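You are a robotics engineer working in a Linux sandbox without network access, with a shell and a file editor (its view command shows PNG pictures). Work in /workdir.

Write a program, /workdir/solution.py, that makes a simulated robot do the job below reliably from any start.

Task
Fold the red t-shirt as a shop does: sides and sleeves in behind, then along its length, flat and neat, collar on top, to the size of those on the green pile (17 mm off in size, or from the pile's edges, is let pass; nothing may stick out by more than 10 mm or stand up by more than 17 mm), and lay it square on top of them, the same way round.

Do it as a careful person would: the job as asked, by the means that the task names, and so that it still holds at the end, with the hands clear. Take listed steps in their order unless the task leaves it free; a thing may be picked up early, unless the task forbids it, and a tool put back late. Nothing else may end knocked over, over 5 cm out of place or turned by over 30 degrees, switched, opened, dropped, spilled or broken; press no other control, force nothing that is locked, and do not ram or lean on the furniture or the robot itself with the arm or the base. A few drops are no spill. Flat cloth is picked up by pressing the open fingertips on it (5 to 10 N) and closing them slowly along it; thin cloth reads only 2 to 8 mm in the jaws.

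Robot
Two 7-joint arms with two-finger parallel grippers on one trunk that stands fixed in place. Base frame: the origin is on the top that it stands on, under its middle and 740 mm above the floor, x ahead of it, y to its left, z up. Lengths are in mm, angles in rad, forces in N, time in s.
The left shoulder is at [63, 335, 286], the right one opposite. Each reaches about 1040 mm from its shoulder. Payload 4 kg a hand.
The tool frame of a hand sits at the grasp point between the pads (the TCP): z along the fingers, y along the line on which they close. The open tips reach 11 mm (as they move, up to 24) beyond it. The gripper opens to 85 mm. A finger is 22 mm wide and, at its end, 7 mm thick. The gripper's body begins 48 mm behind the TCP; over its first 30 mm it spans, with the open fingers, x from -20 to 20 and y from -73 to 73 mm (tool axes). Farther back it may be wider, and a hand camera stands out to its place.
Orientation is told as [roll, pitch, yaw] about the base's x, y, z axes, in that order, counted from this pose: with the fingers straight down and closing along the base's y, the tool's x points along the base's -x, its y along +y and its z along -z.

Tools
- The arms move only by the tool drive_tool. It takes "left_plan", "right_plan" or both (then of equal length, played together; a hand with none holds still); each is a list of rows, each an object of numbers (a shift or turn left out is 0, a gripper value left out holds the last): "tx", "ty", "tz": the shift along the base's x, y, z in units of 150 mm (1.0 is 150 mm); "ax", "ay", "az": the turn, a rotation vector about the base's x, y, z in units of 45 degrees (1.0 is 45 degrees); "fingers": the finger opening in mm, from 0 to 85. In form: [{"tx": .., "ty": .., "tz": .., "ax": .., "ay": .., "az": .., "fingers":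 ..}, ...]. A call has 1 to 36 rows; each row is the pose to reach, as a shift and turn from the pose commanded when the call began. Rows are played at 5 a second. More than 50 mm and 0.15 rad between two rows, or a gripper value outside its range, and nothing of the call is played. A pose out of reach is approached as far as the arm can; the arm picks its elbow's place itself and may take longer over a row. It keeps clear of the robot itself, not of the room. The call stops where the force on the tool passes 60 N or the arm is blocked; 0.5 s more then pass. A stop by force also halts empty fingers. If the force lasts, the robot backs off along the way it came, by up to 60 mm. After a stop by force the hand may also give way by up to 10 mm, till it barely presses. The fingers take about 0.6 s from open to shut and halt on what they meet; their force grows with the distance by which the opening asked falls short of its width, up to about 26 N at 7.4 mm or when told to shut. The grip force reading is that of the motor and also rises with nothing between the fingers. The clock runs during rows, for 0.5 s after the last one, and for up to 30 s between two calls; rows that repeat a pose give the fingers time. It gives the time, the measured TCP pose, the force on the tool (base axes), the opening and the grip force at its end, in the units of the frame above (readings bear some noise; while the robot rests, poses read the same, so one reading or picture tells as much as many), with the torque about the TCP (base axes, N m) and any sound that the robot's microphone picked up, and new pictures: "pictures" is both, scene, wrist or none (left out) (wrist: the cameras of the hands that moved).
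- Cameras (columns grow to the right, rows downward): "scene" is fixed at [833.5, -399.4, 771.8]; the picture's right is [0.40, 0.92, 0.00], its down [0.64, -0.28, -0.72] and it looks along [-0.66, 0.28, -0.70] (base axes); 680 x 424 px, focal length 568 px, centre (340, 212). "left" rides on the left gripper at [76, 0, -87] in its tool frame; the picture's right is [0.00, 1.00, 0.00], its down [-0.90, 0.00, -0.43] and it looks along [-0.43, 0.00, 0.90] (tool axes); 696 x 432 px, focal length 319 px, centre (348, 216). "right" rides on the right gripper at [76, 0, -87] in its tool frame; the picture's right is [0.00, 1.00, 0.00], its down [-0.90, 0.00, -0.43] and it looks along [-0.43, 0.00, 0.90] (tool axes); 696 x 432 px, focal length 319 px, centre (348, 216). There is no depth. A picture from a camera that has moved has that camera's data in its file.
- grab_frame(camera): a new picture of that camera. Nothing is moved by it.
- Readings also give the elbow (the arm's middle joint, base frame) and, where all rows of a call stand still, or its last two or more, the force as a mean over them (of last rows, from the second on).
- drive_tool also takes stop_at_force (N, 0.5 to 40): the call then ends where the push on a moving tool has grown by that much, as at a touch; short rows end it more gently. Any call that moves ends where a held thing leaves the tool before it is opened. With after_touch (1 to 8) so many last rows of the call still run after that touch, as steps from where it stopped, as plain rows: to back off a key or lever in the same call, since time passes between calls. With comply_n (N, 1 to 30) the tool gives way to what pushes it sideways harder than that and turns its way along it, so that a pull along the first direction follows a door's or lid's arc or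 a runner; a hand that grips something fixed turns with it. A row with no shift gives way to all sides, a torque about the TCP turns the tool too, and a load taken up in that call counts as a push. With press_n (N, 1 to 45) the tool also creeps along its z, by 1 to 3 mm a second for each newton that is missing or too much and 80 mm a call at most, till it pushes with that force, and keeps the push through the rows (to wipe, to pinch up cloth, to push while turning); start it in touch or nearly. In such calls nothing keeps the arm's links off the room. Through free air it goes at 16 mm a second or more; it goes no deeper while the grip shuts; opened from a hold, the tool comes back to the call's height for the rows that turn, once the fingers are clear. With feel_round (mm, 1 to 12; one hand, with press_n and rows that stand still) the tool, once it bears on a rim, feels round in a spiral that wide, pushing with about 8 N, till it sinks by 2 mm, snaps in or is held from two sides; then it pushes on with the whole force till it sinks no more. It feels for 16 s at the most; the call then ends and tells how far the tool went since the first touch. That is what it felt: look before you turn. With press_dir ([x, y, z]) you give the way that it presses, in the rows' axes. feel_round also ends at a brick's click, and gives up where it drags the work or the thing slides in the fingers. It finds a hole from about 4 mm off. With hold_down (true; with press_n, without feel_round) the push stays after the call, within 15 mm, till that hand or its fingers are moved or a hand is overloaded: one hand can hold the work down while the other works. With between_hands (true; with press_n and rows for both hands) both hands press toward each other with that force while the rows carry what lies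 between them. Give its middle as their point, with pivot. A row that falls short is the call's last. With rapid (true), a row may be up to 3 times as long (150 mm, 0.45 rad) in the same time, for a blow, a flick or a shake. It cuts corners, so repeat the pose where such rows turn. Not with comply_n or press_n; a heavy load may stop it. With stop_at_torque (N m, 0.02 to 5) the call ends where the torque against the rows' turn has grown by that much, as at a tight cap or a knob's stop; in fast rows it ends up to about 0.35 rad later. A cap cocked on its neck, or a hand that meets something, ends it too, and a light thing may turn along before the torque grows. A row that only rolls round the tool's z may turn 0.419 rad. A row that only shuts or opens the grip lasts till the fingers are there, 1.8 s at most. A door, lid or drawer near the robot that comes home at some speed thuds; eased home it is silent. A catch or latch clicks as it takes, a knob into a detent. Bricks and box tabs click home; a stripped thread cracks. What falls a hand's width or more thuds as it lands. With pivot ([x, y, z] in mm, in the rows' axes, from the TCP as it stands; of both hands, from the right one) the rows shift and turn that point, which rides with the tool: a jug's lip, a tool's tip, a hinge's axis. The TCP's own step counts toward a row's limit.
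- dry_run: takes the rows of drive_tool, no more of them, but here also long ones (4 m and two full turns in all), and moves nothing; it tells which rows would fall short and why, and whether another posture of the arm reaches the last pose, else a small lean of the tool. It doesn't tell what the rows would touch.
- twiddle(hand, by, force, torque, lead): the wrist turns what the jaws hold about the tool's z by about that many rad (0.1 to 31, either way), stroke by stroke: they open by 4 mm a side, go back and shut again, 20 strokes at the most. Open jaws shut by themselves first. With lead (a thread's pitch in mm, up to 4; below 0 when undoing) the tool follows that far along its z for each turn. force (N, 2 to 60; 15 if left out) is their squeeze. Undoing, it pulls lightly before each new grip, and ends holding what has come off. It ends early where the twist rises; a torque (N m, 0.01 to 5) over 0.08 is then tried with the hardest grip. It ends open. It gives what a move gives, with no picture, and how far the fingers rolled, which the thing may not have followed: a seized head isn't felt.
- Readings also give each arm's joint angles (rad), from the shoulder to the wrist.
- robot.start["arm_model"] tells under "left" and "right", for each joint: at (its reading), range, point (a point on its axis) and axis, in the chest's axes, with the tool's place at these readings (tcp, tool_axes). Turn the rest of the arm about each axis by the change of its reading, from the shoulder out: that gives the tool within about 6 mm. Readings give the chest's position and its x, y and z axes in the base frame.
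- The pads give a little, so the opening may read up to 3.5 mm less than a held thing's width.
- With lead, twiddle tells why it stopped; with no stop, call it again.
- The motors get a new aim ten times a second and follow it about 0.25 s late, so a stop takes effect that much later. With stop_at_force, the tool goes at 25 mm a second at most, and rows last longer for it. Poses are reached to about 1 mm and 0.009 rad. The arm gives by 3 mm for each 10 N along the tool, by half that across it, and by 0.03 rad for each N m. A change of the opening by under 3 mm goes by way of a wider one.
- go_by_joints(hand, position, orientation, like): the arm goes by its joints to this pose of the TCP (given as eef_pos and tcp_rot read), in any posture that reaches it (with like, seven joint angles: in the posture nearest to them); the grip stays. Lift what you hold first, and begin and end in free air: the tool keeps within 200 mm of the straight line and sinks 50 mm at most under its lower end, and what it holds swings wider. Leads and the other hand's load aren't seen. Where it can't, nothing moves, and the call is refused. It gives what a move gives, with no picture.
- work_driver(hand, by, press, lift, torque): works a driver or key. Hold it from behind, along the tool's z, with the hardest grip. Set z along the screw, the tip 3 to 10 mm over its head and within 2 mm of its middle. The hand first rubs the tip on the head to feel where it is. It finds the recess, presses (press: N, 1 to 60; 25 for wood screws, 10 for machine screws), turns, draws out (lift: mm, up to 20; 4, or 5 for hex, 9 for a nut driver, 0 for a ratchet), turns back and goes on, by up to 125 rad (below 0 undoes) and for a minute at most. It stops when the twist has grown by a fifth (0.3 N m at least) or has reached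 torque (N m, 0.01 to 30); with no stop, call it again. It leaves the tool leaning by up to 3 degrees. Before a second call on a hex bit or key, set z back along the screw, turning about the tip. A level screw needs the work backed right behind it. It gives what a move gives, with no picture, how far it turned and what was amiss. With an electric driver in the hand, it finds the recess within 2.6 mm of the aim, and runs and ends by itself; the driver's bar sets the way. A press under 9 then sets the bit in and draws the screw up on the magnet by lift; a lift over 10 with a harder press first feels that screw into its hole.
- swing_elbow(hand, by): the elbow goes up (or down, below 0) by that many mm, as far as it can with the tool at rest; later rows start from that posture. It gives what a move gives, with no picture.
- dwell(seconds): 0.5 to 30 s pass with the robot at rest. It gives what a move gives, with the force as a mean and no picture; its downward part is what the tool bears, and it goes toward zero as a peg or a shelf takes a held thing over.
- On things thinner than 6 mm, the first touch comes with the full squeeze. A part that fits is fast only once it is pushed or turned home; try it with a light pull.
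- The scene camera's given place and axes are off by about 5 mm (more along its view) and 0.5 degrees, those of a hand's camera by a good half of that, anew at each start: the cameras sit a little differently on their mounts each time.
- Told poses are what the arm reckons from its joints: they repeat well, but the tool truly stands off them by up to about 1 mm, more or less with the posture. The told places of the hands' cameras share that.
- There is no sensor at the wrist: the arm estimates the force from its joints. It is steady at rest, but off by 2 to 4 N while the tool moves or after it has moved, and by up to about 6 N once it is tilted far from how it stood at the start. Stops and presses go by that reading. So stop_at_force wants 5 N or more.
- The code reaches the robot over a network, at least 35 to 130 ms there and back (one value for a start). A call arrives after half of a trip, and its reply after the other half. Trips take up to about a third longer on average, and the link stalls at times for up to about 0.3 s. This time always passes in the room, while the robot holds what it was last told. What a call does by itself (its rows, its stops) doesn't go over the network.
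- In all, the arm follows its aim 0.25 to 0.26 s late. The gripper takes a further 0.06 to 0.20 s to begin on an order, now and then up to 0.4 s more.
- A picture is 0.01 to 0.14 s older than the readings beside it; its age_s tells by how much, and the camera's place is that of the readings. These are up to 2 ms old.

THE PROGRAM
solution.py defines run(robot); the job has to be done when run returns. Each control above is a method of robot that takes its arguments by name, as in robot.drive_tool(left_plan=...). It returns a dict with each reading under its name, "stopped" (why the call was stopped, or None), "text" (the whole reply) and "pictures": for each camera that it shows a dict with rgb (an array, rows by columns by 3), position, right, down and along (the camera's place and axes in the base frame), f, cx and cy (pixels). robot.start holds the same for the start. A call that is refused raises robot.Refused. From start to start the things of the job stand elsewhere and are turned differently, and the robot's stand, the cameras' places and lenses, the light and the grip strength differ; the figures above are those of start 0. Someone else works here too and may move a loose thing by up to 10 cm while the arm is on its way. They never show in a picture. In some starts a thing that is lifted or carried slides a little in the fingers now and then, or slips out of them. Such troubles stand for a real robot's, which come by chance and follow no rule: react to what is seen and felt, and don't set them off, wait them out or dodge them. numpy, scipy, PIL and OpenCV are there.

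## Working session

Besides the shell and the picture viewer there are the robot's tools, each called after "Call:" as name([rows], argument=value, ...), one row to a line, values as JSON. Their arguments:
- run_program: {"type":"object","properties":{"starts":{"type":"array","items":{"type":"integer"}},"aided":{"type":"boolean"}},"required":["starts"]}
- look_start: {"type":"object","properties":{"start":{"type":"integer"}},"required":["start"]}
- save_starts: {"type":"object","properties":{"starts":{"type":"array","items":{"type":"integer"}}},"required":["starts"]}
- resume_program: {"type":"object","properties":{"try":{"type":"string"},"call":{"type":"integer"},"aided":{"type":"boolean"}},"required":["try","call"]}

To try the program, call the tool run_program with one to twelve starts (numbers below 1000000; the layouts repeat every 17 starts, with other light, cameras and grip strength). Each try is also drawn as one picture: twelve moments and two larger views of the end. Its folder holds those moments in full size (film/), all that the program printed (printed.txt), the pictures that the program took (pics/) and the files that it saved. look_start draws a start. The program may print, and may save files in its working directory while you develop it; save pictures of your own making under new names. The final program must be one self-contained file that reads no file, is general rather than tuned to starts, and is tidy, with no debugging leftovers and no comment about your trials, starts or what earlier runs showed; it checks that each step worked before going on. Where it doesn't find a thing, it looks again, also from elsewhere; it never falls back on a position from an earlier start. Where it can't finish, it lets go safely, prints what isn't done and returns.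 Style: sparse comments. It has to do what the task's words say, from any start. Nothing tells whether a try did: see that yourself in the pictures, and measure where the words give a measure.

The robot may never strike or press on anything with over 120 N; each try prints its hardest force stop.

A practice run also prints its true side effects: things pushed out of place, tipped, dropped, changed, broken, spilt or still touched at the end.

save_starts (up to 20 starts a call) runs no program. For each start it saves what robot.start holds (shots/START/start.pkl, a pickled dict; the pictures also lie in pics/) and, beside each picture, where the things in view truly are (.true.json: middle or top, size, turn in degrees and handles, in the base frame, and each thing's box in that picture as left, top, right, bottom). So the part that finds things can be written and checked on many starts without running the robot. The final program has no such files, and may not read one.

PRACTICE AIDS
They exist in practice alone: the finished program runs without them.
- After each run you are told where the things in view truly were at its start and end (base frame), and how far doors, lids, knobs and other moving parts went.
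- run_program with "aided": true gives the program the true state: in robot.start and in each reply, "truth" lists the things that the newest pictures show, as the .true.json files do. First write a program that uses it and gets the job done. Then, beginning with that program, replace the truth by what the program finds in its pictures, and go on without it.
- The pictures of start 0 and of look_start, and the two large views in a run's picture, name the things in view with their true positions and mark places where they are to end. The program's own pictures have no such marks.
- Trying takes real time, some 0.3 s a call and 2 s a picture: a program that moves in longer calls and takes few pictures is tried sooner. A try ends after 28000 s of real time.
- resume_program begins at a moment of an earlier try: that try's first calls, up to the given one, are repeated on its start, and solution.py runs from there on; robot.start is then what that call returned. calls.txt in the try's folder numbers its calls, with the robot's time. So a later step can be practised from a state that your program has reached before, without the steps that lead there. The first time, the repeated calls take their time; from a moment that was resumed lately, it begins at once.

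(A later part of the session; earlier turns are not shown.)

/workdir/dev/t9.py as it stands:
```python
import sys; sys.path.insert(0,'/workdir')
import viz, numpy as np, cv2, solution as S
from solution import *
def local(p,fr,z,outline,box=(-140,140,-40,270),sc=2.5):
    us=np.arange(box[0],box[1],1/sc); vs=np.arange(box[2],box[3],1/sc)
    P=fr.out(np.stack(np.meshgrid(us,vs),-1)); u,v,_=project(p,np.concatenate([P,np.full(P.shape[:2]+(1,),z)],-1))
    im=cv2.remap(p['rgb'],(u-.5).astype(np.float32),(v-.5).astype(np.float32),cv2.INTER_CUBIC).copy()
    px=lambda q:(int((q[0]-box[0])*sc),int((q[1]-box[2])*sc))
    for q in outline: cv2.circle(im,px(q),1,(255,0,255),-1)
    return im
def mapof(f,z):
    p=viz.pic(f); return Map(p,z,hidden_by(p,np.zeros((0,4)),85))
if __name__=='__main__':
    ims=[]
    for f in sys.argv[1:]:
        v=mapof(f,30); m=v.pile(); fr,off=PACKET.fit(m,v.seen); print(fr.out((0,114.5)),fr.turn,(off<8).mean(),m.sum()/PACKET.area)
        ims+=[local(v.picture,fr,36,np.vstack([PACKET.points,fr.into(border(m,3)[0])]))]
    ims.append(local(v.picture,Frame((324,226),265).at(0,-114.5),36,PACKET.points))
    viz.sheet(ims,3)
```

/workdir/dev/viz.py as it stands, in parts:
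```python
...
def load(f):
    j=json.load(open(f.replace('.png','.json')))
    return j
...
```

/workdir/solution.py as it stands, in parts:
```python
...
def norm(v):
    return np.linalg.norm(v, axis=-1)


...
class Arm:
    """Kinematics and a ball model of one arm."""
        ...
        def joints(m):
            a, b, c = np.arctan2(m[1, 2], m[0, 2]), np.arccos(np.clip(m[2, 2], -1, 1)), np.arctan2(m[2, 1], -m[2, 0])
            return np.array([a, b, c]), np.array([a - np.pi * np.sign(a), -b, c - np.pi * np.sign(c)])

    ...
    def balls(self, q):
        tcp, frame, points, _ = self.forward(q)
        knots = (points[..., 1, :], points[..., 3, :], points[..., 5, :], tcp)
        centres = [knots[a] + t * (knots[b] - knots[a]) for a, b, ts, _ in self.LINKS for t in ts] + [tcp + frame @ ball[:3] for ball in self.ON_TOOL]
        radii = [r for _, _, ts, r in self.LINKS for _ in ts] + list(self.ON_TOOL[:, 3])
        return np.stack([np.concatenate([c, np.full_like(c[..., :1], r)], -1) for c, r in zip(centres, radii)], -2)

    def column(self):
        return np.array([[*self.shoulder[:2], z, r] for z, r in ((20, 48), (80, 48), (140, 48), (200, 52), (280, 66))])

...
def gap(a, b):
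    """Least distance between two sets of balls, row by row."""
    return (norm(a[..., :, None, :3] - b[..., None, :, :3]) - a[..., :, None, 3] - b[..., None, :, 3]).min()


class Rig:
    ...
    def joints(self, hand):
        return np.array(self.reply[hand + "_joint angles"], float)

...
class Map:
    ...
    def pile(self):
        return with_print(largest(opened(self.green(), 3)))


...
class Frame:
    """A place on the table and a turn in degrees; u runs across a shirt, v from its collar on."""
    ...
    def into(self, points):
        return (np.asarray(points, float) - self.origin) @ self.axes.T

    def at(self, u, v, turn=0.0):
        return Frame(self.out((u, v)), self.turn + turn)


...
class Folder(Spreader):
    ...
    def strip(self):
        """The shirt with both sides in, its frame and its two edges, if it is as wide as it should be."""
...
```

```bash
cd /workdir/runs; for d in 035_*; do echo "== $d"; grep -E "^== do (fold_near|crease|fold_and|check)|^edge|^widths|^packet|^profile|^sides|trouble.*(fold|strip|side)" $d/log.txt | awk '/^== do/{st=$3; next} {if(st=="fold_and_stack" && $1=="edge") next; if (st=="fold_and_stack" && $1=="widths") next; if (st!="check" && ($1=="packet"||$1=="profile")) next; if($1=="sides") next; print substr(st,1,9), $0}' | sed -E 's/edge \[[^]]*\] [^ ]* //; s/ +/ /g; s/\.[0-9] / /g' | cut -c1-170; done
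```

```text
== 035_start12
fold_near bent 1 aside -3 length 433 neck 1.00 [424 426 429. 433 432.6]
crease bent 1 aside -0 length 434 neck 1.00 [433 432 429 430 431.9]
crease widths [[179 181. 180 181 181 179 176 172 169.7]]
crease bent 3 aside 2 length 432 neck 1.00 [431 430 426. 425 425.2]
crease widths [[190 186 184 182 182 180 178 176. 173.3]]
crease bent 3 aside 3 length 432 neck 1.00 [431 430 425 425 425.2]
crease widths [[192 187 184 182 182 179 178 176 174.3]]
check packet edges [-19 -2 6 -3.2] size [215. 228.2] green 0
check profile [[-114. -112. -106. -100. -97. -95. -96.]] [[ 99. 101. 96. 95. 92. 89. 89.]] [[213. 213. 202. 194. 189. 184. 185.]]
fold_near bent 0 aside -2 length 440 neck 1.00 [433 433 434 436 440.2]
crease bent 1 aside -0 length 441 neck 1.00 [439 435 432 437 440.3]
crease widths [[172 171 171 171 172 171 170 170 169.7]]
check packet edges [-11 -2 -5 -6.2] size [195 225.3] green 0
check profile [[-106. -105. -101. -99. -96. -94. -91.]] [[89. 89. 87. 87. 85. 87. 87.]] [[195. 194. 188. 186. 181. 180. 179.]]
== 035_start13
fold_near bent 1 aside 4 length 442 neck 1.00 [431 434 438 441 439.7]
crease bent 1 aside 2 length 446 neck 1.00 [439 441. 445 443 442.5]
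crease widths [[168 168 170 170 172 172 173 174 177.2]]
check packet edges [-7 -1 -0 -3.4] size [195 227.2] green 0
check profile [[-102. -100. -96. -94. -90. -88. -87.]] [[93. 94. 94. 92. 87. 85. 86.]] [[195. 194. 190. 185. 178. 173. 173.]]
== 035_start14
fold_near bent 0 aside 8 length 437 neck 1.00 [431 432 434 435 436.4]
crease bent 1 aside 8 length 438 neck 1.00 [434. 436 432 434 437.7]
crease widths [[177 174 172 171 171 171. 170 170 167.9]]
check packet edges [-0 3 5 5.4] size [195 231.3] green 0
check profile [[-95. -95. -95. -94. -92. -88. -84.]] [[100. 99. 99. 99. 97. 97. 96.]] [[195. 194. 194. 193. 189. 185. 180.]]
== 035_start15
fold_near bent 2 aside 2 length 440 neck 1.00 [432 432 433 436 438.4]
crease bent 2 aside 3 length 436 neck 1.00 [433 433 432 435 436. ]
crease widths [[177 180 180 178 178 179. 178 177 176.8]]
check packet edges [-14 -2 7. 5.3] size [210 236.8] green 0
check profile [[-108. -109. -107. -104. -100. -96. -91.]] [[ 92. 100. 101. 96. 96. 94. 96.]] [[200. 209. 209. 200. 196. 190. 187.]]
fold_near bent 0 aside -1 length 438 neck 1.00 [430. 430 431 434 438. ]
crease bent 1 aside -0 length 436 neck 1.00 [435 432 433 434. 435. ]
crease widths [[183 181 180 181 180 180 180 179 177.3]]
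check packet edges [-11 -6 18 -1.7] size [218 233.5] green 0
check profile [[-105. -106. -103. -100. -97. -94. -91.]] [[111. 113. 111. 107. 103. 101. 98.]] [[216. 219. 214. 207. 199. 195. 189.]]
fold_near bent 1 aside 7 length 440 neck 1.00 [433 434 437 440 439.3]
crease bent 1 aside 4 length 439 neck 1.00 [439 435. 435. 435 436. ]
crease widths [[174 177 176. 176 177 177 176 175 175. ]]
check packet edges [-7 -4 21 2. ] size [218 235.2] green 0
check profile [[-102. -102. -101. -99. -94. -91. -88.]] [[114. 115. 112. 108. 102. 98. 96.]] [[215. 218. 213. 206. 196. 190. 185.]]
== 035_start16
fold_near bent 1 aside -4 length 437 neck 1.00 [429 429 431 435 433.9]
crease bent 1 aside -4 length 437 neck 1.00 [436. 437 436 436 436.7]
crease widths [[176 176 174. 173 174 175. 174 175 177.1]]
check packet edges [-9 -3 8 -4.8] size [207 227.8] green 0
check profile [[-104. -101. -96. -92. -87. -81. -81.]] [[103. 103. 102. 99. 95. 92. 92.]] [[207. 204. 198. 191. 182. 174. 173.]]
fold_near bent 1 aside 0 length 444 neck 1.00 [440 439 441 443 443.4]
crease bent 1 aside -0 length 444 neck 1.00 [443 440 439 441. 442.4]
crease widths [[164 171. 171 173 174 175 176 176 172.2]]
check packet edges [-14 -7 -1 -3.5] size [202. 233.1] green 0
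check profile [[-109. -108. -103. -96. -92. -84. -80.]] [[91. 92. 93. 92. 90. 90. 91.]] [[200. 201. 195. 188. 182. 174. 171.]]
== 035_start17
fold_near bent 1 aside -5 length 438 neck 1.00 [430 431 434. 436 438.2]
crease bent 0 aside 1 length 439 neck 1.00 [438. 438 435 436 436.3]
crease widths [[180 183 181 180. 179 178 176 176 174.9]]
check packet edges [-14 -0 15 1.1] size [219 230.1] green 0
check profile [[-108. -109. -108. -103. -99. -95. -91.]] [[109. 110. 110. 105. 100. 98. 95.]] [[217. 219. 218. 209. 199. 193. 187.]]
fold_near bent 2 aside 3 length 445 neck 1.00 [440 441 442 444 444.9]
crease bent 1 aside -0 length 446 neck 1.00 [445. 443 443. 442 442.3]
crease widths [[173 173 175 175 176 177. 179 179 178.5]]
check packet edges [-10 2 -1 2.3] size [197 229.1] green 0
check profile [[-104. -105. -105. -103. -99. -96. -92.]] [[91. 93. 92. 90. 89. 88. 91.]] [[195. 198. 197. 192. 188. 185. 182.]]
== 035_start18
fold_near bent 0 aside -9 length 442 neck 1.00 [431 432 434 440. 441.9]
crease bent 1 aside -7 length 439 neck 1.00 [436 434 432 435 438.5]
crease widths [[172 175 173 173 173 173 172 171 168.5]]
check packet edges [-16 -0 -2 -0.2] size [203 229. ] green 0
check profile [[-107. -111. -108. -105. -103. -99. -95.]] [[91. 92. 91. 89. 86. 85. 87.]] [[198. 203. 199. 194. 189. 183. 182.]]
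fold_near bent 3 aside 1 length 436 neck 1.00 [423 426 429 433 435.9]
crease bent 2 aside 0 length 434 neck 1.00 [431 429 430. 432 434.4]
crease widths [[175 174 174 174 175 177. 178 177 177.7]]
check packet edges [-24 -0 -9 -2.3] size [204 227.3] green 0
check profile [[-116. -119. -115. -109. -105. -101. -97.]] [[85. 85. 83. 81. 80. 81. 81.]] [[201. 203. 198. 190. 185. 182. 179.]]
== 035_start19
fold_near bent 1 aside -0 length 439 neck 1.00 [431 429 430 433 438.2]
crease bent 1 aside 0 length 437 neck 1.00 [437 435. 433 434 436.6]
crease widths [[188 185 181 179 178 177 177 177 173.6]]
check packet edges [-9 9 7 4.1] size [205 223.9] green 0
check profile [[-102. -104. -102. -98. -95. -90. -87.]] [[ 98. 102. 101. 98. 94. 92. 91.]] [[200. 206. 203. 196. 189. 182. 178.]]
fold_near bent 1 aside 6 length 439 neck 1.00 [427 428 431 435 439. ]
crease bent 2 aside 6 length 440 neck 1.00 [437. 432 434 438. 439.7]
crease widths [[190. 184 177. 176 175 172 171 170 168.7]]
check packet edges [-17. 6. 2 1.1] size [208 224.1] green 0
check profile [[ -99. -112. -108. -103. -97. -90. -86.]] [[94. 97. 96. 91. 89. 88. 90.]] [[193. 208. 205. 194. 186. 178. 176.]]
fold_near bent 1 aside -5 length 437 neck 1.00 [430 428 428. 429 437.1]
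crease bent 1 aside -6 length 441 neck 1.00 [440 437. 434 433 434.7]
crease widths [[171. 174. 173 173 173 171 170 169 169.6]]
check packet edges [-4 8 -5 5.2] size [188 225.8] green 0
check profile [[-98. -99. -97. -92. -89. -86. -85.]] [[86. 88. 89. 87. 87. 86. 89.]] [[185. 187. 186. 179. 176. 172. 174.]]
== 035_start22
fold_near bent 4 aside -2 length 441 neck 1.00 [434 435 436 438 439.6]
crease bent 3 aside -1 length 446 neck 1.00 [445 444 443 443 444.8]
crease widths [[173 173 172 171 171. 171 174 174 176.8]]
check packet edges [-17 -1 -0 1.3] size [205 231.5] green 0
check profile [[-108. -111. -112. -107. -103. -99. -94.]] [[92. 91. 90. 85. 84. 83. 86.]] [[200. 202. 202. 192. 187. 182. 180.]]
fold_near bent 1 aside -10 length 446 neck 1.00 [439. 439 440 442 445.9]
crease bent 0 aside -7 length 447 neck 1.00 [447 444 441 441 444. ]
crease widths [[163 166. 166 166 167 168. 169 171 173.5]]
check packet edges [-14 -0. 1 -3. ] size [204 226. ] green 0
check profile [[-109. -108. -106. -103. -98. -95. -93.]] [[95. 96. 94. 90. 86. 83. 82.]] [[204. 203. 200. 193. 184. 178. 175.]]
fold_near bent 1 aside -3 length 450 neck 1.00 [440 442 444 447 449.8]
crease bent 2 aside -2 length 448 neck 1.00 [447 445 446 446 448. ]
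crease widths [[167 170 170 169 172 175 175 175 175.2]]
check packet edges [-8. 0 6 0.8] size [203 229.2] green 0
check profile [[-103. -100. -99. -96. -93. -90. -88.]] [[100. 101. 99. 96. 91. 87. 86.]] [[202. 201. 198. 192. 185. 177. 173.]]
== 035_start26
fold_near bent 1 aside 3 length 440 neck 1.00 [429 430 432 436 439.5]
crease bent 1 aside 3 length 440 neck 1.00 [438 434 437 438 440.3]
crease widths [[176. 173 171 173 175 175 173 169 165.9]]
check packet edges [-6 3 10 0.9] size [205 226.5] green 0
check profile [[ -99. -101. -98. -95. -92. -90. -84.]] [[103. 105. 102. 99. 94. 93. 93.]] [[202. 205. 200. 194. 186. 182. 178.]]
fold_near bent 2 aside -0 length 443 neck 1.00 [436 437. 437 442 442.7]
crease bent 0 aside -2 length 440 neck 1.00 [438. 437 435 437 440.3]
crease widths [[174 176 178 182 184 186. 185 184 178.6]]
check packet edges [-9 -4 7 0.3] size [206. 233.8] green 0
check profile [[ -99. -104. -97. -95. -92. -91. -89.]] [[102. 101. 100. 98. 97. 96. 94.]] [[202. 204. 197. 193. 189. 187. 183.]]
fold_near bent 1 aside 0 length 443 neck 1.00 [442 438 439 441 443. ]
crease bent 2 aside 1 length 443 neck 1.00 [440 440 438 438 439.6]
crease widths [[167 168 170 170 171 173 174 175 180. ]]
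check packet edges [-3 2 1 -0.1] size [193 225.9] green 0
check profile [[-98. -98. -95. -92. -89. -84. -82.]] [[95. 94. 95. 95. 90. 88. 88.]] [[193. 192. 190. 187. 178. 172. 170.]]
== 035_start27
fold_near bent 0 aside -0 length 440 neck 1.00 [430 430 431 433 440. ]
crease bent 1 aside -2 length 439 neck 1.00 [439 432 432 434 438.1]
crease widths [[182 185 186 186 185 182 179 174 168.8]]
crease bent 1 aside -3 length 434 neck 1.00 [434 427 427 429 430. ]
crease widths [[190 189 187 188 188 186 180 176 175.5]]
check packet edges [-11 -2 9 -3.3] size [209 227.9] green 0
check profile [[-105. -105. -102. -99. -97. -96. -95.]] [[101. 104. 101. 97. 95. 93. 93.]] [[206. 209. 203. 196. 191. 189. 188.]]
fold_near bent 0 aside -1 length 439 neck 1.00 [430 429 431. 433 439.3]
crease bent 2 aside 1 length 436 neck 1.00 [434 435 432 432 435. ]
crease widths [[164 167 168 168 168 167 168 169 170. ]]
check packet edges [-1 -0 12 -2.4] size [202 227.4] green 0
check profile [[-90. -96. -91. -89. -84. -82. -80.]] [[105. 107. 105. 100. 94. 92. 89.]] [[195. 203. 196. 188. 179. 174. 169.]]
== 035_start28
fold_near bent 1 aside 9 length 437 neck 1.00 [428 428 430 432 434.9]
crease bent 0 aside 7 length 439 neck 1.00 [435 436 437. 437 438.8]
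crease widths [[172 178 179 179 179 179 180 181 182.1]]
check packet edges [-17. -6. 3 4.6] size [209 239.7] green 0
check profile [[-105. -111. -111. -110. -104. -97. -90.]] [[92. 98. 97. 94. 94. 94. 96.]] [[197. 209. 208. 204. 198. 190. 185.]]
fold_near bent 1 aside 0 length 435 neck 1.00 [430 430 431 432 434.6]
crease bent 0 aside 1 length 436 neck 1.00 [435 431 431 432 432.2]
crease widths [[177 177 176 178 179 178 177 176 178.5]]
check packet edges [-10 -2 8. 1.1] size [207 232.9] green 0
check profile [[-103. -105. -104. -100. -96. -95. -89.]] [[100. 102. 102. 101. 98. 96. 95.]] [[203. 207. 206. 201. 195. 191. 184.]]
fold_near bent 2 aside -2 length 436 neck 1.00 [429 430. 432 434 433.3]
crease bent 0 aside -0 length 440 neck 1.00 [437 436 435 432 432.8]
crease widths [[188 184 183 184 183 183 182 179 175.2]]
check packet edges [-22 -4. 2 5.1] size [214 238.1] green 0
check profile [[-106. -116. -115. -111. -104. -100. -94.]] [[92. 95. 97. 96. 94. 94. 94.]] [[199. 210. 213. 206. 198. 194. 188.]]
```

```bash
cd /workdir/dev; cat > t21.py <<'E'
import sys,re,json,ast,numpy as np; sys.path.insert(0,'/workdir')
from solution import Frame
np.set_printoptions(precision=0,suppress=True,linewidth=220)
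# every packet: strip widths, pinch, true corners before and after, measure
for d in sys.argv[1:]:
    stage=None; T=None; rec={}
    for l in open(d+'/log.txt'):
        if l.startswith('== do'): stage=l[6:].strip()
        m=re.match(r'\s+T (\[\[.*?\]\]) neck (\[.*?\]) top (\S+) open \S+ (\{.*\})',l)
        if m:
            T=np.array(json.loads(m[1])+[json.loads(m[2])]); X=ast.literal_eval(m[4])
            if stage=='fold_and_stack' and 'strip' not in rec and 'fr' in rec: rec['strip']=np.c_[rec['fr'].into(T[:,:2]),T[:,2]]
            if stage=='smooth': rec['end']=np.c_[pile.into(T[:,:2]),T[:,2]]; rec['top']=m[3]; C=np.array(X['corners']); rec['C']=np.c_[pile.into(C[:,:2]),C[:,2]]; rec['mid']=pile.into(X['centre'][:2])
        m=re.match(r'edge \[(.*?)\] (\S+)',l)
        if m and stage=='fold_and_stack': rec={'fr':Frame(np.array(m[1].split(),float),float(m[2]))}
        if l.startswith('widths') and stage=='fold_and_stack': rec['w']=np.array(l.strip()[9:-2].split(),float)
        if l.startswith('choices') and stage=='fold_and_stack': rec['ch']=len(l.strip()[9:-1].split())
        if l.startswith('#') and stage=='fold_and_stack' and 'strip' in rec or l.startswith('#') and stage=='fold_and_stack' and 'ch' in rec:
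            w=re.findall(r'w(\S+)/(\d+)',l)
            if len(w)==2 and float(w[0][0])<15: rec.setdefault('th',[]).append(np.array([float(a)+.04*float(b) for a,b in w]))
        m=re.match(r'pile \[(.*?)\] (\S+)',l)
        if m: pile=Frame(np.array(m[1].split(),float),float(m[2])).at(0,-114.5)
        if l.startswith('packet') and stage=='smooth': rec['before']=float(l.split('size [')[1].split()[0])
        if l.startswith('packet') and stage=='check':
            e=np.array(l.split('[')[1].split(']')[0].split(),float); s=np.array(l.split('size [')[1].split(']')[0].split(),float)
            P=lambda A:' '.join('(%4d %3d)'%tuple(p[:2]) for p in A)
            print(d[-7:],'ch%2d'%rec['ch'],'strip %.0f'%rec['w'][:3].mean(),'pk %.0f>%.0f'%(rec['before'],s[0]),e,'top',rec.get('top'),'th',' '.join('%.1f,%.1f'%tuple(t) for t in rec['th'][::3]),'mid',rec.get('mid'))
            if 'end' in rec and len(sys.argv)<40 and 'V' in __import__('os').environ: print('      S',P(rec['strip']),'\n      E',P(rec['end']),' C',' '.join('(%4d %3d %2d)'%tuple(p) for p in rec['C']))
E
V=1 python3 t21.py ../runs/035_*
```

```text
start12 ch 5 strip 189 pk 213>215 [-20.  -2.   6.  -3.] top 74.0 th 5.7,7.2 5.1,6.4 mid [ -3. 121.]
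      S (  19 412) ( -63 398) ( -20  92) ( -52 118) (   6  28) 
      E (  54  26) ( -57  29) ( -22  59) (  15  80) (   2   6)  C (  89 220 48) ( -83 215 58) (-111  34 50) (  93  23 54)
start12 ch 5 strip 176 pk 194>195 [-12.  -2.  -6.  -6.] top 73.0 th 6.9,7.7 6.0,6.9 mid [ -5. 120.]
      S (  17 414) ( -43 389) (  56 107) ( -63 115) (   4  26) 
      E (  27  25) ( -50  51) (  31  64) (  12  88) (  -9   8)  C (  85 211 58) ( -89 217 43) (-107  20 43) (  81  15 62)
start13 ch 1 strip 172 pk 193>196 [-7. -2. -0. -3.] top 74.0 th 6.0,6.8 5.8,6.1 mid [  1. 121.]
      S (   6 412) ( -40 401) (  31 112) ( -57 112) (   6  25) 
      E (  37  28) ( -36  53) (  35  59) ( -13  76) (   0   6)  C ( -85 217 50) ( -98  10 46) (  77   8 63) (  81 218 56)
start14 ch11 strip 177 pk 197>196 [-1.  3.  6.  5.] top 72.0 th 6.2,7.0 6.2,6.5 mid [  2. 120.]
      S (  17 414) ( -44 402) (  25 108) ( -39 117) (  17  27) 
      E (  20  32) ( -53  49) (  24  60) ( -27  80) (  14   4)  C (  96 213 53) ( -75 225 60) ( -91  15 51) ( 101   9 51)
start15 ch 1 strip 184 pk 216>211 [-15.  -2.   7.   5.] top 76.0 th 6.8,7.6 6.6,6.6 mid [ -1. 125.]
      S (  11 411) ( -46 404) (  30 109) ( -44 121) (   1  27) 
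      E (  45  30) ( -52  37) (   5  65) (   0  83) (  -9  11)  C ( -81 229 48) (-106  27 54) (  87  21 45) (  89 218 49)
start15 ch 1 strip 188 pk 220>219 [-12.  -6.  18.  -2.] top 73.0 th 6.7,7.0 6.0,6.1 mid [  5. 116.]
      S (  19 407) ( -46 410) (  33 101) ( -58 103) (   7  23) 
      E (  46  40) ( -49  37) (   7  54) (  -1  65) (  10   4)  C ( -88 214 54) ( -99  20 41) ( 107  14 42) (  89 222 51)
start15 ch 1 strip 180 pk 221>218 [-8. -4. 21.  2.] top 74.0 th 8.9,7.7 5.3,6.6 mid [  5. 119.]
      S (  20 410) ( -35 409) (  48 107) ( -66 103) (  10  23) 
      E (  48  29) ( -57  37) (  21  54) ( -27  55) (  11   6)  C ( -85 220 54) (-100  25 39) ( 114  29 38) (  89 223 59)
start16 ch 9 strip 176 pk 204>207 [-10.  -4.   9.  -5.] top 73.0 th 7.5,7.8 6.3,6.9 mid [ -1. 120.]
      S (  18 412) ( -37 412) (  25 106) (   9 147) (   3  26) 
      E (  41  31) ( -30  35) (  21  56) ( -10  93) (  -2   9)  C ( -84 222 55) (-106  29 47) (  96  18 56) (  86 220 48)
start16 ch 9 strip 173 pk 201>202 [-15.  -8.  -2.  -4.] top 72.0 th 5.6,6.5 5.2,6.1 mid [ -6. 120.]
      S (  12 411) ( -47 413) (  43 124) ( -71 109) (   3  24) 
      E (  20  31) ( -41  37) (   9  48) (   0  78) ( -16   6)  C ( -75 227 55) (-120  39 31) (  72   4 50) (  83 216 57)
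start17 ch 5 strip 186 pk 220>220 [-14.  -0.  16.   1.] top 78.0 th 6.9,8.0 5.6,6.7 mid [  2. 118.]
      S (  17 408) ( -48 405) (   9 102) (  20 133) (  10  24) 
      E (  50  40) ( -52  34) (   4  50) (  -2  79) (   8   6)  C ( -91 215 48) (-109  32 52) (  97  13 49) (  85 224 57)
start17 ch 5 strip 180 pk 198>198 [-10.   2.  -2.   2.] top 73.0 th 6.6,8.5 5.2,6.7 mid [ -1. 124.]
      S (   6 416) ( -45 416) (  46 116) ( -60 117) (   1  25) 
      E (  23  28) ( -60  25) (  33  75) ( -20  96) (  -3   9)  C ( -88 219 47) (-100  22 55) (  80  12 67) (  88 218 57)
start18 ch 9 strip 178 pk 201>203 [-17.  -0.  -2.  -0.] top 75.0 th 6.0,7.0 5.6,6.4 mid [ -4. 123.]
      S (  19 414) ( -26 402) (  53 105) ( -58 108) ( -10  27) 
      E (  56  21) ( -46  50) (   5  53) ( -13  82) ( -17  11)  C (  85 212 57) ( -89 227 51) (-104  21 51) (  87  17 69)
start18 ch 9 strip 181 pk 204>204 [-25.  -1.  -9.  -2.] top 74.0 th 5.6,7.1 5.6,6.0 mid [ -9. 121.]
      S (  17 414) ( -40 403) (  20  96) ( -52 101) (   5  24) 
      E (  40  19) ( -66  38) (  -5  58) ( -12  81) ( -10   6)  C (  77 213 55) ( -93 224 48) ( -98  18 45) (  80  12 55)
start19 ch 9 strip 189 pk 207>206 [-9.  9.  8.  4.] top 76.0 th 7.3,7.1 5.9,6.2 mid [  1. 124.]
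      S (  10 417) ( -47 409) (  27 108) ( -35 116) (   7  31) 
      E (  36  19) ( -49  33) (  21  75) (  -9  80) (   5  13)  C ( -88 224 53) (-103  29 51) (  92  21 52) (  91 216 48)
start19 ch 9 strip 188 pk 213>208 [-17.   6.   2.   1.] top 74.0 th 5.9,7.4 5.3,6.4 mid [ -3. 121.]
      S (  18 424) ( -37 406) (  13  83) ( -12 131) (  11  34) 
      E (  36  12) ( -42  37) ( -12  46) ( -10  82) (   4  11)  C ( -88 222 55) ( -93  26 50) (  91  17 64) (  90 215 51)
start19 ch 9 strip 181 pk 185>188 [-5.  8. -6.  5.] top 76.0 th 6.4,7.1 6.2,6.2 mid [ -1. 125.]
      S (  22 416) ( -30 412) (  49 111) ( -47 111) (   2  31) 
      E (  29  38) ( -48  39) (  39  74) (  -4  87) (  -3  17)  C ( -83 229 52) ( -95  23 54) (  78  10 62) (  84 213 50)
start22 ch 9 strip 176 pk 204>206 [-17.  -1.  -1.   1.] top 72.0 th 7.4,7.1 6.9,5.9 mid [ -4. 124.]
      S (  18 414) ( -29 415) (  42 118) (  -6 135) (   6  34) 
      E (  38  25) ( -59  25) (  27  73) (   1  73) ( -19  14)  C ( -82 228 58) ( -74   6 50) (  92  41 49) (  83 214 62)
start22 ch 9 strip 169 pk 208>205 [-15.  -0.   1.  -3.] top 69.0 th 8.1,7.9 5.9,6.9 mid [ -7. 121.]
      S (   5 418) ( -47 414) (  40 126) ( -58 109) (   0  31) 
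      E (  39  19) ( -72  16) (  31  66) ( -37  71) ( -14  16)  C ( -85 221 50) (-106  26 50) (  88  32 50) (  80 213 57)
start22 ch 9 strip 174 pk 206>203 [-8.  1.  6.  1.] top 74.0 th 5.5,8.4 6.5,6.9 mid [ -2. 122.]
      S (   4 419) ( -42 411) (  40 117) ( -72 114) (   1  33) 
      E (  36   7) ( -52  29) (  22  58) ( -29  79) (   1  16)  C ( -85 229 52) ( -92  29 65) (  80  14 48) (  82 220 53)
start26 ch 5 strip 177 pk 202>206 [-6.  3. 10.  1.] top 73.0 th 5.8,6.8 5.4,5.4 mid [ -1. 119.]
      S (  17 411) ( -35 399) (  23  91) ( -52 105) (   7  24) 
      E (  52  21) ( -41  41) (  -4  45) ( -26  80) (   0   8)  C ( -78 225 59) ( -99  28 56) (  99  19 52) (  80 220 47)
start26 ch 5 strip 185 pk 202>206 [-9. -4.  8.  0.] top 72.0 th 6.6,7.3 5.8,5.8 mid [ -1. 119.]
      S (  18 413) ( -52 404) (  12  98) ( -61 104) (   4  22) 
      E (  25  33) ( -46  41) ( -18  45) (  -7  53) (   9   1)  C ( -93 217 54) ( -88  12 54) (  96   9 49) (  84 212 60)
start26 ch 5 strip 172 pk 196>194 [-4.  3.  1. -0.] top 72.0 th 7.4,6.7 6.1,5.8 mid [ -1. 121.]
      S (  27 416) ( -45 415) (  57 124) ( -55 109) (  15  30) 
      E (  44  25) ( -41  26) (  37  65) (   0  79) (  -5   9)  C ( -82 215 64) ( -99  24 51) (  90  18 50) (  82 222 49)
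start27 ch 5 strip 190 pk 215>210 [-11.  -2.   9.  -3.] top 81.0 th 7.0,7.6 5.7,6.9 mid [ -4. 120.]
      S (  23 408) ( -65 405) (   9 101) ( -47  98) (   4  24) 
      E (  39  66) ( -60  31) ( -24  50) (   3  64) (   0   4)  C (  87 212 60) ( -99 216 48) ( -80   7 49) (  79   9 49)
start27 ch 5 strip 169 pk 203>203 [-1. -1. 12. -2.] top 76.0 th 7.6,7.6 6.5,6.9 mid [  2. 121.]
      S (  21 411) ( -30 405) (  45 110) ( -37 105) (   9  24) 
      E (  37  32) ( -45  54) (  39  67) ( -22  70) (   2   7)  C (  87 217 49) ( -84 215 50) ( -93  13 47) (  97  20 52)
start28 ch13 strip 185 pk 212>209 [-17.  -6.   3.   5.] top 78.0 th 5.5,6.1 5.5,5.5 mid [ -4. 122.]
      S (  13 407) ( -43 394) (  37  96) ( -57 108) (  13  16) 
      E (  30  46) ( -62  55) ( -19  53) (  -9  59) (   0   0)  C (  96 210 54) ( -86 224 56) (-107  23 39) (  77  -1 52)
start28 ch13 strip 181 pk 206>208 [-11.  -3.   8.   1.] top 72.0 th 7.1,7.7 6.3,6.8 mid [  2. 119.]
      S (   3 406) ( -56 401) (  17 104) ( -57  92) (   6  19) 
      E (  40  26) ( -50  65) (  -1  56) ( -20  71) (  10   1)  C (  91 214 60) ( -86 223 57) (-101  30 54) ( 104  11 32)
start28 ch13 strip 188 pk 216>214 [-22.  -4.   3.   5.] top 80.0 th 6.3,7.9 6.1,6.1 mid [ -6. 123.]
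      S (  20 405) ( -47 399) (   7  87) ( -55 105) (  10  21) 
      E (  31  62) ( -62  59) ( -34  49) (  -1  60) (   4   6)  C (  89 217 52) ( -91 227 56) (-109  23 35) (  81  10 52)
```

```bash
cd /workdir/runs; for x in "035_start19 143 160" "035_start26 194 212" "035_start27 298 313" "035_start26 318 325"; do set -- $x; echo "=== $1"; sed -n "/^#$2 /,/^#$3 /p" $1/log.txt | grep -v "^      T" | cut -c1-190; done; grep -B3 "^#113 \|^#120 " 035_start12/log.txt | grep -v "^      T" | cut -c1-150
```

```text
=== 035_start19
#143 go_by t662.6 r3712 | l [245, 257, 154] F[1, 1, 1] w85.1/0
#144 drive t671.3 r3840 | l [406, 273, 117] F[2, 0, 1] w23.6/0
#145 drive t679.1 r3966 | l [268, 360, 81] F[2, 0, 2] w23.6/0
#146 drive t686.9 r4110 | l [390, 181, 74] F[1, -1, 6] w23.9/0
#147 drive t693.9 r4241 | l [237, 199, 202] F[1, 1, 1] w23.6/0
== do check
approach clear 29
#148 go_by t697.2 r4245 | l [281, 290, 278] F[1, 1, 1] w23.6/0
#149 drive t699.8 r4249 | l [281, 290, 278] F[0, 1, 1] w85.1/0 pics:left
packet edges [-9.2  9.2  7.7  4.1] size [205.9 223.9] green 0
profile [[-102. -104. -102.  -98.  -95.  -90.  -87.]] [[ 98. 102. 101.  98.  94.  92.  91.]] [[200. 206. 203. 196. 189. 182. 178.]]
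== worst ('its size', np.float64(0.9928838670624299))
== trouble the packet is off in its size
approach clear 29
#150 go_by t704.8 r4254 | r [233, -201, 532] F[3, -1, -1] w85.1/0
#151 drive t705.6 r4256 | r [233, -201, 532] F[2, -1, -2] w85.1/0 pics:right
== do by_far_ends
choices [3.]
approach clear 3
#152 go_by t711.1 r4263 | l [520, 190, 324] F[1, 1, 0] w85.1/0
#153 go_by t715.7 r4268 | r [426, 308, 153] F[0, 0, -1] w85.1/0
#154 drive t716.9 r4272 | r [428, 309, 124] F[1, 0, -1] w44.5/0 pics:right
drift {'right': array([3., 1.])}
#155 drive t725.9 r4490 | r [431, 311, 75] F[1, -1, 1] w2.9/8
#156 drive t729.0 r4562 | r [371, 123, 266] F[2, 0, -8] w2.3/6 STOPPED stopped in row 13 (left hand): the arm was blocked (hand on the other arm); the commanded pose is now the measured one
== trouble a move fell short: stopped in row 13 (left hand): the arm was blocked (hand on the other arm); the commanded pose is now the measured one
approach clear 18
== refused left
== refused left
Letting go: the left arm finds no way
#157 drive t734.5 r4618 | r [371, 126, 291] F[-12, -3, -29] w85.1/0
Letting go: a move fell short: None
approach clear 61
== refused right
== refused right
== trouble the right arm finds no way
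approach clear 61
== refused right
== refused right
== trouble the right arm finds no way
approach clear 61
== refused right
#158 go_by t741.8 r4629 | r [440, -500, 304] F[1, 0, 0] w85.1/0
#159 go_by t746.4 r4634 | r [233, -201, 532] F[2, 0, -2] w85.1/0
#160 drive t747.2 r4636 | r [233, -201, 532] F[2, 0, -2] w85.1/0 pics:right
=== 035_start26
#194 go_by t861.1 r6380 | l [255, 205, 154] F[-1, 0, 1] w85.2/0
#195 drive t869.5 r6481 | l [413, 211, 116] F[-2, 0, 0] w23.6/0
#196 drive t878.0 r6588 | l [267, 307, 116] F[-3, -1, -1] w23.6/0
#197 drive t886.0 r6716 | l [405, 138, 116] F[-3, 1, -1] w23.6/0
#198 drive t893.5 r6833 | l [249, 149, 202] F[-3, 1, -2] w23.6/0
== do check
approach clear 44
#199 go_by t896.8 r6836 | l [297, 253, 278] F[-2, 0, -1] w23.6/0
#200 drive t899.6 r6840 | l [298, 253, 277] F[-2, 0, -2] w85.2/0 pics:left
packet edges [-9.3 -4.4  7.8  0.3] size [206.  233.8] green 0
profile [[ -99. -104.  -97.  -95.  -92.  -91.  -89.]] [[102. 101. 100.  98.  97.  96.  94.]] [[202. 204. 197. 193. 189. 187. 183.]]
== worst ('its size', np.float64(1.0022197050822599))
== trouble the packet is off in its size
approach clear 44
#201 go_by t904.5 r6846 | r [232, -201, 533] F[1, 0, 1] w85.2/0
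#202 drive t905.3 r6848 | r [233, -201, 533] F[1, 1, 2] w85.2/0 pics:right
== do by_far_ends
choices [11.2]
approach clear 11
#203 go_by t911.0 r6856 | l [519, 190, 323] F[-3, 1, -1] w85.2/0
#204 go_by t915.7 r6861 | r [418, 287, 153] F[-1, 0, 1] w85.2/0
#205 drive t917.2 r6864 | r [418, 288, 125] F[0, 1, 1] w44.4/0 pics:right
drift {'right': array([ 6., -1.])}
#206 drive t921.1 r6954 | r [425, 286, 73] F[1, -1, 5] w7.2/14
#207 drive t924.3 r7009 | r [366, 114, 322] F[-2, 3, 0] w6.0/12 STOPPED stopped in row 14 (left hand): the arm was blocked (hand on the other arm); the commanded pose is now the measured one
== trouble a move fell short: stopped in row 14 (left hand): the arm was blocked (hand on the other arm); the commanded pose is now the measured one
approach clear 34
#208 go_by t925.9 r7021 | l [504, 150, 332] F[-10, -35, 10] w85.6/0
Letting go: a move fell short: None
#209 drive t929.2 r7039 | r [366, 117, 333] F[-8, -4, -2] w85.2/0 STOPPED stopped in row 6 (right hand): the arm was blocked (hand on the other arm); the commanded pose is now the measured o
Letting go: a move fell short: stopped in row 6 (right hand): the arm was blocked (hand on the other arm); the commanded pose is now the measured one
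approach clear 51
#210 go_by t932.7 r7041 | r [232, -201, 533] F[-1, 2, 2] w85.2/0 !! the left forearm leant on something, up to 16 N
#211 drive t933.4 r7043 | r [233, -201, 533] F[0, 2, 1] w85.2/0 pics:right
== do by_far_ends
choices [28.8]
approach clear 29
#212 go_by t939.7 r7049 | r [270, 176, 154] F[2, 0, 2] w85.2/0
=== 035_start27
#298 go_by t1369.5 r8637 | l [382, -90, 302] F[2, 2, 0] w84.7/0
#299 drive t1370.2 r8642 | l [382, -90, 302] F[1, 2, 0] w84.7/0 pics:left
approach clear 28
#300 go_by t1374.2 r8659 | l [433, -73, 154] F[1, 2, 1] w84.7/0
#301 drive t1375.4 r8666 | l [432, -73, 78] F[1, 1, 0] w43.9/0 pics:left
drift {'left': array([1., 3.])}
#302 drive t1384.2 r8712 | l [433, -70, 26] F[1, 1, 2] w3.7/8
#303 drive t1389.2 r8739 | l [200, 17, 68] F[0, 1, 3] w3.7/8 | r [207, -412, 68] F[2, 1, 0] w2.7/23
#304 drive t1392.2 r8749 | l [200, 17, 154] F[1, 1, 2] w85.3/0 | r [218, -419, 153] F[0, 2, -1] w85.3/0
approach clear 61
#305 go_by t1401.6 r8754 | r [233, -201, 533] F[1, 2, -1] w85.3/0
#306 go_by t1410.8 r8760 | l [520, 189, 324] F[1, 0, 2] w85.3/0
#307 drive t1411.6 r8761 | r [233, -201, 533] F[0, 0, -1] w85.3/0 pics:right
area 0.47 body 0.60 neck 0.72 top 0.00 hem 0.74 up 1 [  84.7 -397.8] 336
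== do by_far_ends
choices [8.9]
approach clear 9
#308 go_by t1421.9 r8770 | r [206, -412, 151] F[2, 0, 0] w85.3/0
#309 drive t1423.1 r8772 | r [206, -412, 76] F[1, 2, 1] w43.9/0 pics:right
drift {'right': array([-1., -3.])}
#310 drive t1424.5 r8775 | r [204, -414, 24] F[1, 3, 2] w43.9/0 STOPPED stopped in row 3 (right hand): the force on the tool passed its limit at 60 N (the readings are from after the stop); 
== trouble a move fell short: stopped in row 3 (right hand): the force on the tool passed its limit at 60 N (the readings are from after the stop); the commanded pose is now the measured one
#311 drive t1427.5 r8787 | r [207, -434, 151] F[2, 0, 0] w85.3/0
approach clear 61
#312 go_by t1434.9 r8792 | r [233, -200, 532] F[0, 1, 0] w85.3/0
#313 drive t1435.7 r8793 | r [233, -200, 532] F[0, 1, -1] w85.3/0 pics:right
=== 035_start26
#318 go_by t1411.1 r8805 | r [233, -201, 533] F[0, 1, 1] w85.2/0
#319 go_by t1420.4 r8810 | l [520, 190, 324] F[-3, 0, -2] w85.2/0
#320 drive t1421.2 r8812 | r [233, -201, 532] F[0, 0, 2] w85.2/0 pics:right
== do by_far_ends
choices [28.5]
approach clear 28
#321 go_by t1428.4 r8817 | r [182, -4, 154] F[1, 0, 1] w85.2/0
#322 drive t1429.6 r8818 | r [182, -4, 79] F[1, 0, 2] w44.8/0 pics:right
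drift {'right': array([-4.,  6.])}
#323 drive t1442.5 r8873 | r [178, 2, 25] F[0, 0, 0] w1.2/5
#324 drive t1449.2 r8905 | r [298, -45, 399] F[-1, -1, 2] w0.0/0 STOPPED stopped in row 31 (right hand): the held thing left the tool; the commanded pose is now the measured one !! stopped i
== trouble a move fell short: stopped in row 31 (right hand): the held thing left the tool; the commanded pose is now the measured one
#325 drive t1451.8 r8911 | r [298, -55, 444] F[0, 0, 2] w85.2/0
#112 drive t527.9 r3041 | r [307, -362, 30] F[-2, -1, 18] w25.9/2
#113 drive t529.3 r3050 | r [306, -360, 63] F[0, 0, 0] w26.8/0 STOPPED stopped in row 5 (right hand): the held thing left the tool; the commanded pose
--
#119 drive t558.5 r3246 | r [307, -360, 30] F[0, -1, 19] w25.2/2
#120 drive t560.0 r3267 | r [308, -358, 63] F[1, 2, 0] w23.6/0 STOPPED stopped in row 5 (right hand): the held thing left the tool; the commanded pose
```

```bash
cd /workdir/dev; cat > t22.py <<'E'
import sys,json,pickle,numpy as np; sys.path.insert(0,'/workdir')
import solution as S
np.set_printoptions(precision=2,suppress=True,linewidth=200)
st=pickle.load(open('/workdir/shots/9/start.pkl','rb'))
arm={h:S.Arm(st,h) for h in S.HANDS}
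for d,ns in (('035_start19',(155,156,157)),('035_start26',(206,207,208,209)),('035_start27',(310,))):
    for l in open('../runs/'+d+'/joints.jsonl'):
        j=json.loads(l)
        if j['n'] in ns:
            b={h:arm[h].balls(np.array(j['q1'][h])) for h in arm}
            G=S.norm(b['left'][:,None,:3]-b['right'][None,:,:3])-b['left'][:,None,3]-b['right'][None,:,3]
            i,k=np.unravel_index(G.argmin(),G.shape); print(d,j['n'],'gap %.0f'%G.min(),i,k,b['left'][i],b['right'][k],np.array(j['q1']['right']), 'trunk %.0f'%S.gap(b['right'][2:],arm['right'].column()))
E
python3 t22.py; ls ../runs/035_start27/pics | wc -l; grep -c "pics:" ../runs/035_start27/log.txt; python3 - <<'E'
import glob,json
for f in sorted(glob.glob('/workdir/runs/035_start27/pics/*right.json')):
    j=json.load(open(f)); p=j['position']
    if abs(p[1]+412)<90 and abs(p[0]-206)<90 and p[2]<200: print(f,p)
E
```

```text
035_start19 155 gap 41 14 7 [483.47 211.21 418.96  24.  ] [401.05 294.85 381.8   58.  ] [ 1.07  1.25  0.    0.43  0.06  1.36 -0.58] trunk 199
035_start19 156 gap -24 11 13 [507.85 126.32 425.51  47.  ] [441.46 116.12 418.9   44.  ] [ 0.95  0.7   0.06  0.99 -0.11  1.57 -1.15] trunk 202
035_start19 157 gap -20 11 13 [513.95 133.27 443.66  47.  ] [445.69 114.99 440.88  44.  ] [ 0.52  0.94 -1.24  0.88  0.73  1.79 -1.66] trunk 201
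035_start26 206 gap 19 14 7 [482.57 211.32 418.22  24.  ] [416.73 279.58 382.44  58.  ] [ 1.03  1.22 -0.04  0.5   0.06  1.39 -0.35] trunk 200
035_start26 207 gap -11 10 13 [505.91 134.16 480.91  47.  ] [434.57  97.46 474.99  44.  ] [ 0.95  0.59  0.1   1.01 -0.17  1.58 -1.04] trunk 202
035_start26 208 gap -29 6 7 [439.84 198.37 647.55  52.  ] [411.53 128.69 618.12  58.  ] [ 0.95  0.68  0.08  0.88 -0.17  1.7  -0.98] trunk 202
035_start26 209 gap -33 6 7 [455.5  217.17 657.03  52.  ] [428.32 149.2  633.82  58.  ] [ 0.93  0.77  0.07  0.65 -0.14  1.93 -0.9 ] trunk 202
035_start27 310 gap 624 0 0 [101.91 323.45 382.11  52.  ] [  68.69 -403.36  360.7    52.  ] [-1.38  0.79 -0.55  2.4   0.24  0.48 -0.83] trunk 85
250
108
```

```bash
cd /workdir/dev; cat > t23.py <<'E'
import sys,json,pickle,re,numpy as np; sys.path.insert(0,'/workdir')
import solution as S
from collections import Counter
st=pickle.load(open('/workdir/shots/9/start.pkl','rb'))
arm={h:S.Arm(st,h) for h in S.HANDS}
rows=[]
for d in sys.argv[1:]:
    stage={}; s=None
    for l in open(d+'/log.txt'):
        if l.startswith('== do'): s=l[6:].strip()
        m=re.match(r'#(\d+) ',l)
        if m: stage[int(m[1])]=s
    for l in open(d+'/joints.jsonl'):
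        j=json.loads(l)
        b={h:arm[h].balls(np.array(j['q1'][h])) for h in arm}
        G=S.norm(b['left'][:,None,:3]-b['right'][None,:,:3])-b['left'][:,None,3]-b['right'][None,:,3]
        i,k=np.unravel_index(G.argmin(),G.shape)
        if G.min()<-2: rows.append((G.min(),d[-11:],j['n'],stage.get(j['n']),i,k,bool(j['stopped'])))
for r in sorted(rows): print('%.0f'%r[0],*r[1:])
E
python3 t23.py ../runs/030_* ../runs/035_* | head -60; grep -h "leant" ../runs/035_*/log.txt | grep -o "!!.*" | head; grep -h "^choices\|^approach" ../runs/035_*/log.txt | grep "^approach" | awk '$3<3{print $3}' | sort -n | uniq -c | tr '\n' ' '
```

```text
-33 035_start26 209 by_far_ends 6 7 True
-29 035_start26 208 by_far_ends 6 7 False
-24 035_start19 156 by_far_ends 11 13 True
-20 035_start19 157 by_far_ends 11 13 False
-11 035_start22 38 by_shoulders 4 7 False
-11 030_start11 81 by_shoulders 4 7 False
-11 030_start11 148 fold_and_stack 7 1 False
-11 /030_start7 230 by_shoulders 4 7 False
-11 035_start26 207 by_far_ends 10 13 True
-9 030_start11 156 fold_and_stack 7 1 False
-8 /030_start4 37 by_shoulders 4 7 False
-8 /030_start1 84 fold_and_stack 7 1 False
-7 030_start11 106 by_shoulders 4 7 False
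-7 035_start26 243 by_shoulders 4 7 False
-7 /030_start1 76 fold_and_stack 7 1 False
-7 /030_start5 104 by_shoulders 7 7 False
-6 /030_start5 105 by_shoulders 7 7 False
-6 /030_start7 205 by_shoulders 4 7 False
-5 035_start19 317 by_shoulders 4 7 False
-5 /030_start7 113 by_shoulders 4 7 False
-5 030_start11 166 fold_and_stack 12 14 False
-5 030_start10 86 fold_and_stack 7 1 False
-5 030_start11 167 fold_and_stack 12 14 False
-4 030_start11 162 fold_and_stack 7 1 False
-3 030_start10 109 by_shoulders 4 7 False
-3 030_start11 154 fold_and_stack 7 1 False
-3 035_start22 117 fold_and_stack 7 1 False
-3 035_start19 193 by_shoulders 7 7 False
-2 030_start11 146 fold_and_stack 7 1 False
!! the left forearm leant on something, up to 103 N
!! the left forearm leant on something, up to 16 N
     13 -1000000000       1 -2       1 0       4 2 
```

```bash
cd /workdir/dev; ls ../runs/035_start27/pics | tail -4; python3 - <<'E'
import glob,json,re
fs=sorted(glob.glob('/workdir/runs/035_start27/pics/*.png'))
print(len(fs))
for f in fs:
    j=json.load(open(f[:-4]+'.json')); p=j['position']
    if abs(p[1]+412)<110 and abs(p[0]-206)<110 and p[2]<220: print(f,p)
E
```

```text
505_left.json
505_left.png
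513_left.json
513_left.png
125
/workdir/runs/035_start27/pics/169_right.png [240.9, -509.0, 120.8]
/workdir/runs/035_start27/pics/247_right.png [313.0, -502.8, 159.4]
/workdir/runs/035_start27/pics/361_right.png [215.0, -520.1, 116.8]
/workdir/runs/035_start27/pics/475_right.png [311.1, -512.9, 160.4]
```

```bash
cd /workdir/dev; cat t10.py | head -40; cd ../runs; grep -h -B2 "^== skip the arms" 035_*/log.txt | grep -v "^--" | wc -l; for d in 035_*; do awk -v d=$d '/^area/{a=$0} /^== skip/{print d, a, $0}' $d/log.txt; done | cut -c1-150
```

```text
import sys,glob,pickle; sys.path.insert(0,'/workdir')
import viz, numpy as np, cv2, solution as S
from solution import *
from t9 import mapof
fs=[f for d in sys.argv[1:] for f in sorted(glob.glob(d+'/pics/*right.png')) if viz.load(f)['position'][2]>600 and viz.load(f)['along'][2]<-.97]
ims=[]
for k,f in enumerate(fs):
    sh=Shirt(mapof(f,4))
    im,px=viz.top(f,z=4,box=(20,560,-520,80),scale=.45,grid=0)
    im[:14]=0
    if sh.area>.3:
        whole,off=sh.fit(1.0); top,toff=sh.fit(0.1+TOP+NECK); hem,hoff=sh.fit(0.1+HEM)
        for fr,part,col in ((top,TOP,(0,255,255)),(hem,HEM,(0,0,255))):
            for q in fr.out(SHIRT.points[part]): cv2.circle(im,px(q),1,col,-1)
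        print(k,f[11:19]+f[-14:-10],"a%.2f all %.2f body %.2f neck %.2f top %.2f hem %.2f/%.2f dT %.0f dH %.0f up %d"%(sh.area,share(off,U>-1,10),share(off,~SLEEVES,10),share(toff,NECK,7),share(toff,TOP,12),share(hoff,HEM,12),share(hoff,V>430,10),nearest(top.turn-whole.turn,0),nearest(hem.turn-whole.turn,0),sh.face_up))
    cv2.putText(im,"%d %s"%(k,f[11:19]),(2,11),0,.4,(255,255,0),1); ims.append(im)
viz.sheet(ims,8)
39
035_start12 area 0.88 body 0.64 neck 0.88 top 0.91 hem 0.89 up 1 [ 384.8 -469.3] 17 == skip the arms have no room there
035_start12 area 0.90 body 0.84 neck 1.00 top 1.00 hem 0.75 up 1 [ 368.7 -478.6] 8 == skip the arms have no room there
035_start15 area 0.76 body 0.75 neck 1.00 top 1.00 hem 1.00 up 1 [  40.6 -214.1] 275 == skip the cloth lies too near an edge
035_start18 area 0.67 body 0.63 neck 1.00 top 1.00 hem 0.00 up 0 [395.2 -55.8] 131 == skip the left arm finds no way
035_start18 area 0.75 body 0.47 neck 1.00 top 1.00 hem 0.90 up 0 [ 133.1 -215.9] 274 == skip the cloth lies too near an edge
035_start18 area 0.89 body 0.78 neck 1.00 top 1.00 hem 0.65 up 1 [ 366.2 -473.8] 11 == skip the arms have no room there
035_start19 area 0.87 body 0.49 neck 1.00 top 1.00 hem 0.76 up 0 [ 264.3 -450.9] 350 == skip the cloth lies too near an edge
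035_start19 area 0.85 body 0.48 neck 1.00 top 1.00 hem 0.76 up 1 [ 388.7 -470.5] 12 == skip the arms have no room there
035_start19 area 0.91 body 0.86 neck 1.00 top 1.00 hem 0.82 up 0 [ 358.9 -468.4] 10 == skip the arms have no room there
035_start19 area 0.92 body 0.84 neck 1.00 top 1.00 hem 0.85 up 0 [ 363.7 -469.1] 14 == skip the arms have no room there
035_start19 area 0.56 body 0.72 neck 0.72 top 0.00 hem 0.97 up 0 [89.5 23.2] 205 == skip the cloth lies too near an edge
035_start19 area 0.56 body 0.72 neck 0.72 top 0.00 hem 0.97 up 0 [89.5 23.2] 205 == skip the cloth lies too near an edge
035_start22 area 0.66 body 0.31 neck 0.84 top 0.98 hem 0.00 up 0 [ 437.2 -364.5] 52 == skip the arms have no room there
035_start22 area 0.90 body 0.69 neck 1.00 top 0.82 hem 0.80 up 0 [ 363.9 -458. ] 11 == skip the arms have no room there
035_start26 area 0.73 body 0.65 neck 1.00 top 1.00 hem 1.00 up 1 [  30.  -192.1] 270 == skip the cloth lies too near an edge
035_start26 area 0.86 body 0.69 neck 1.00 top 1.00 hem 0.68 up 0 [ 374.7 -465.1] 11 == skip the arms have no room there
035_start26 area 0.88 body 0.70 neck 1.00 top 1.00 hem 0.70 up 1 [ 370.2 -473. ] 10 == skip the arms have no room there
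035_start26 area 0.44 body 0.39 neck 0.76 top 0.94 hem 0.00 up 0 [ 178.7 -418.7] 9 == skip the cloth lies too near an edge
035_start26 area 0.89 body 0.65 neck 0.96 top 0.94 hem 0.86 up 1 [ 368.9 -478.4] 13 == skip the cloth lies too near an edge
035_start27 area 0.87 body 0.62 neck 1.00 top 1.00 hem 0.62 up 0 [ 376.2 -456.6] 10 == skip the arms have no room there
035_start27 area 0.89 body 0.66 neck 1.00 top 1.00 hem 0.82 up 0 [ 368.  -453.4] 15 == skip the arms have no room there
035_start27 area 0.92 body 0.84 neck 1.00 top 1.00 hem 0.89 up 1 [ 365.6 -463.2] 12 == skip the arms have no room there
```

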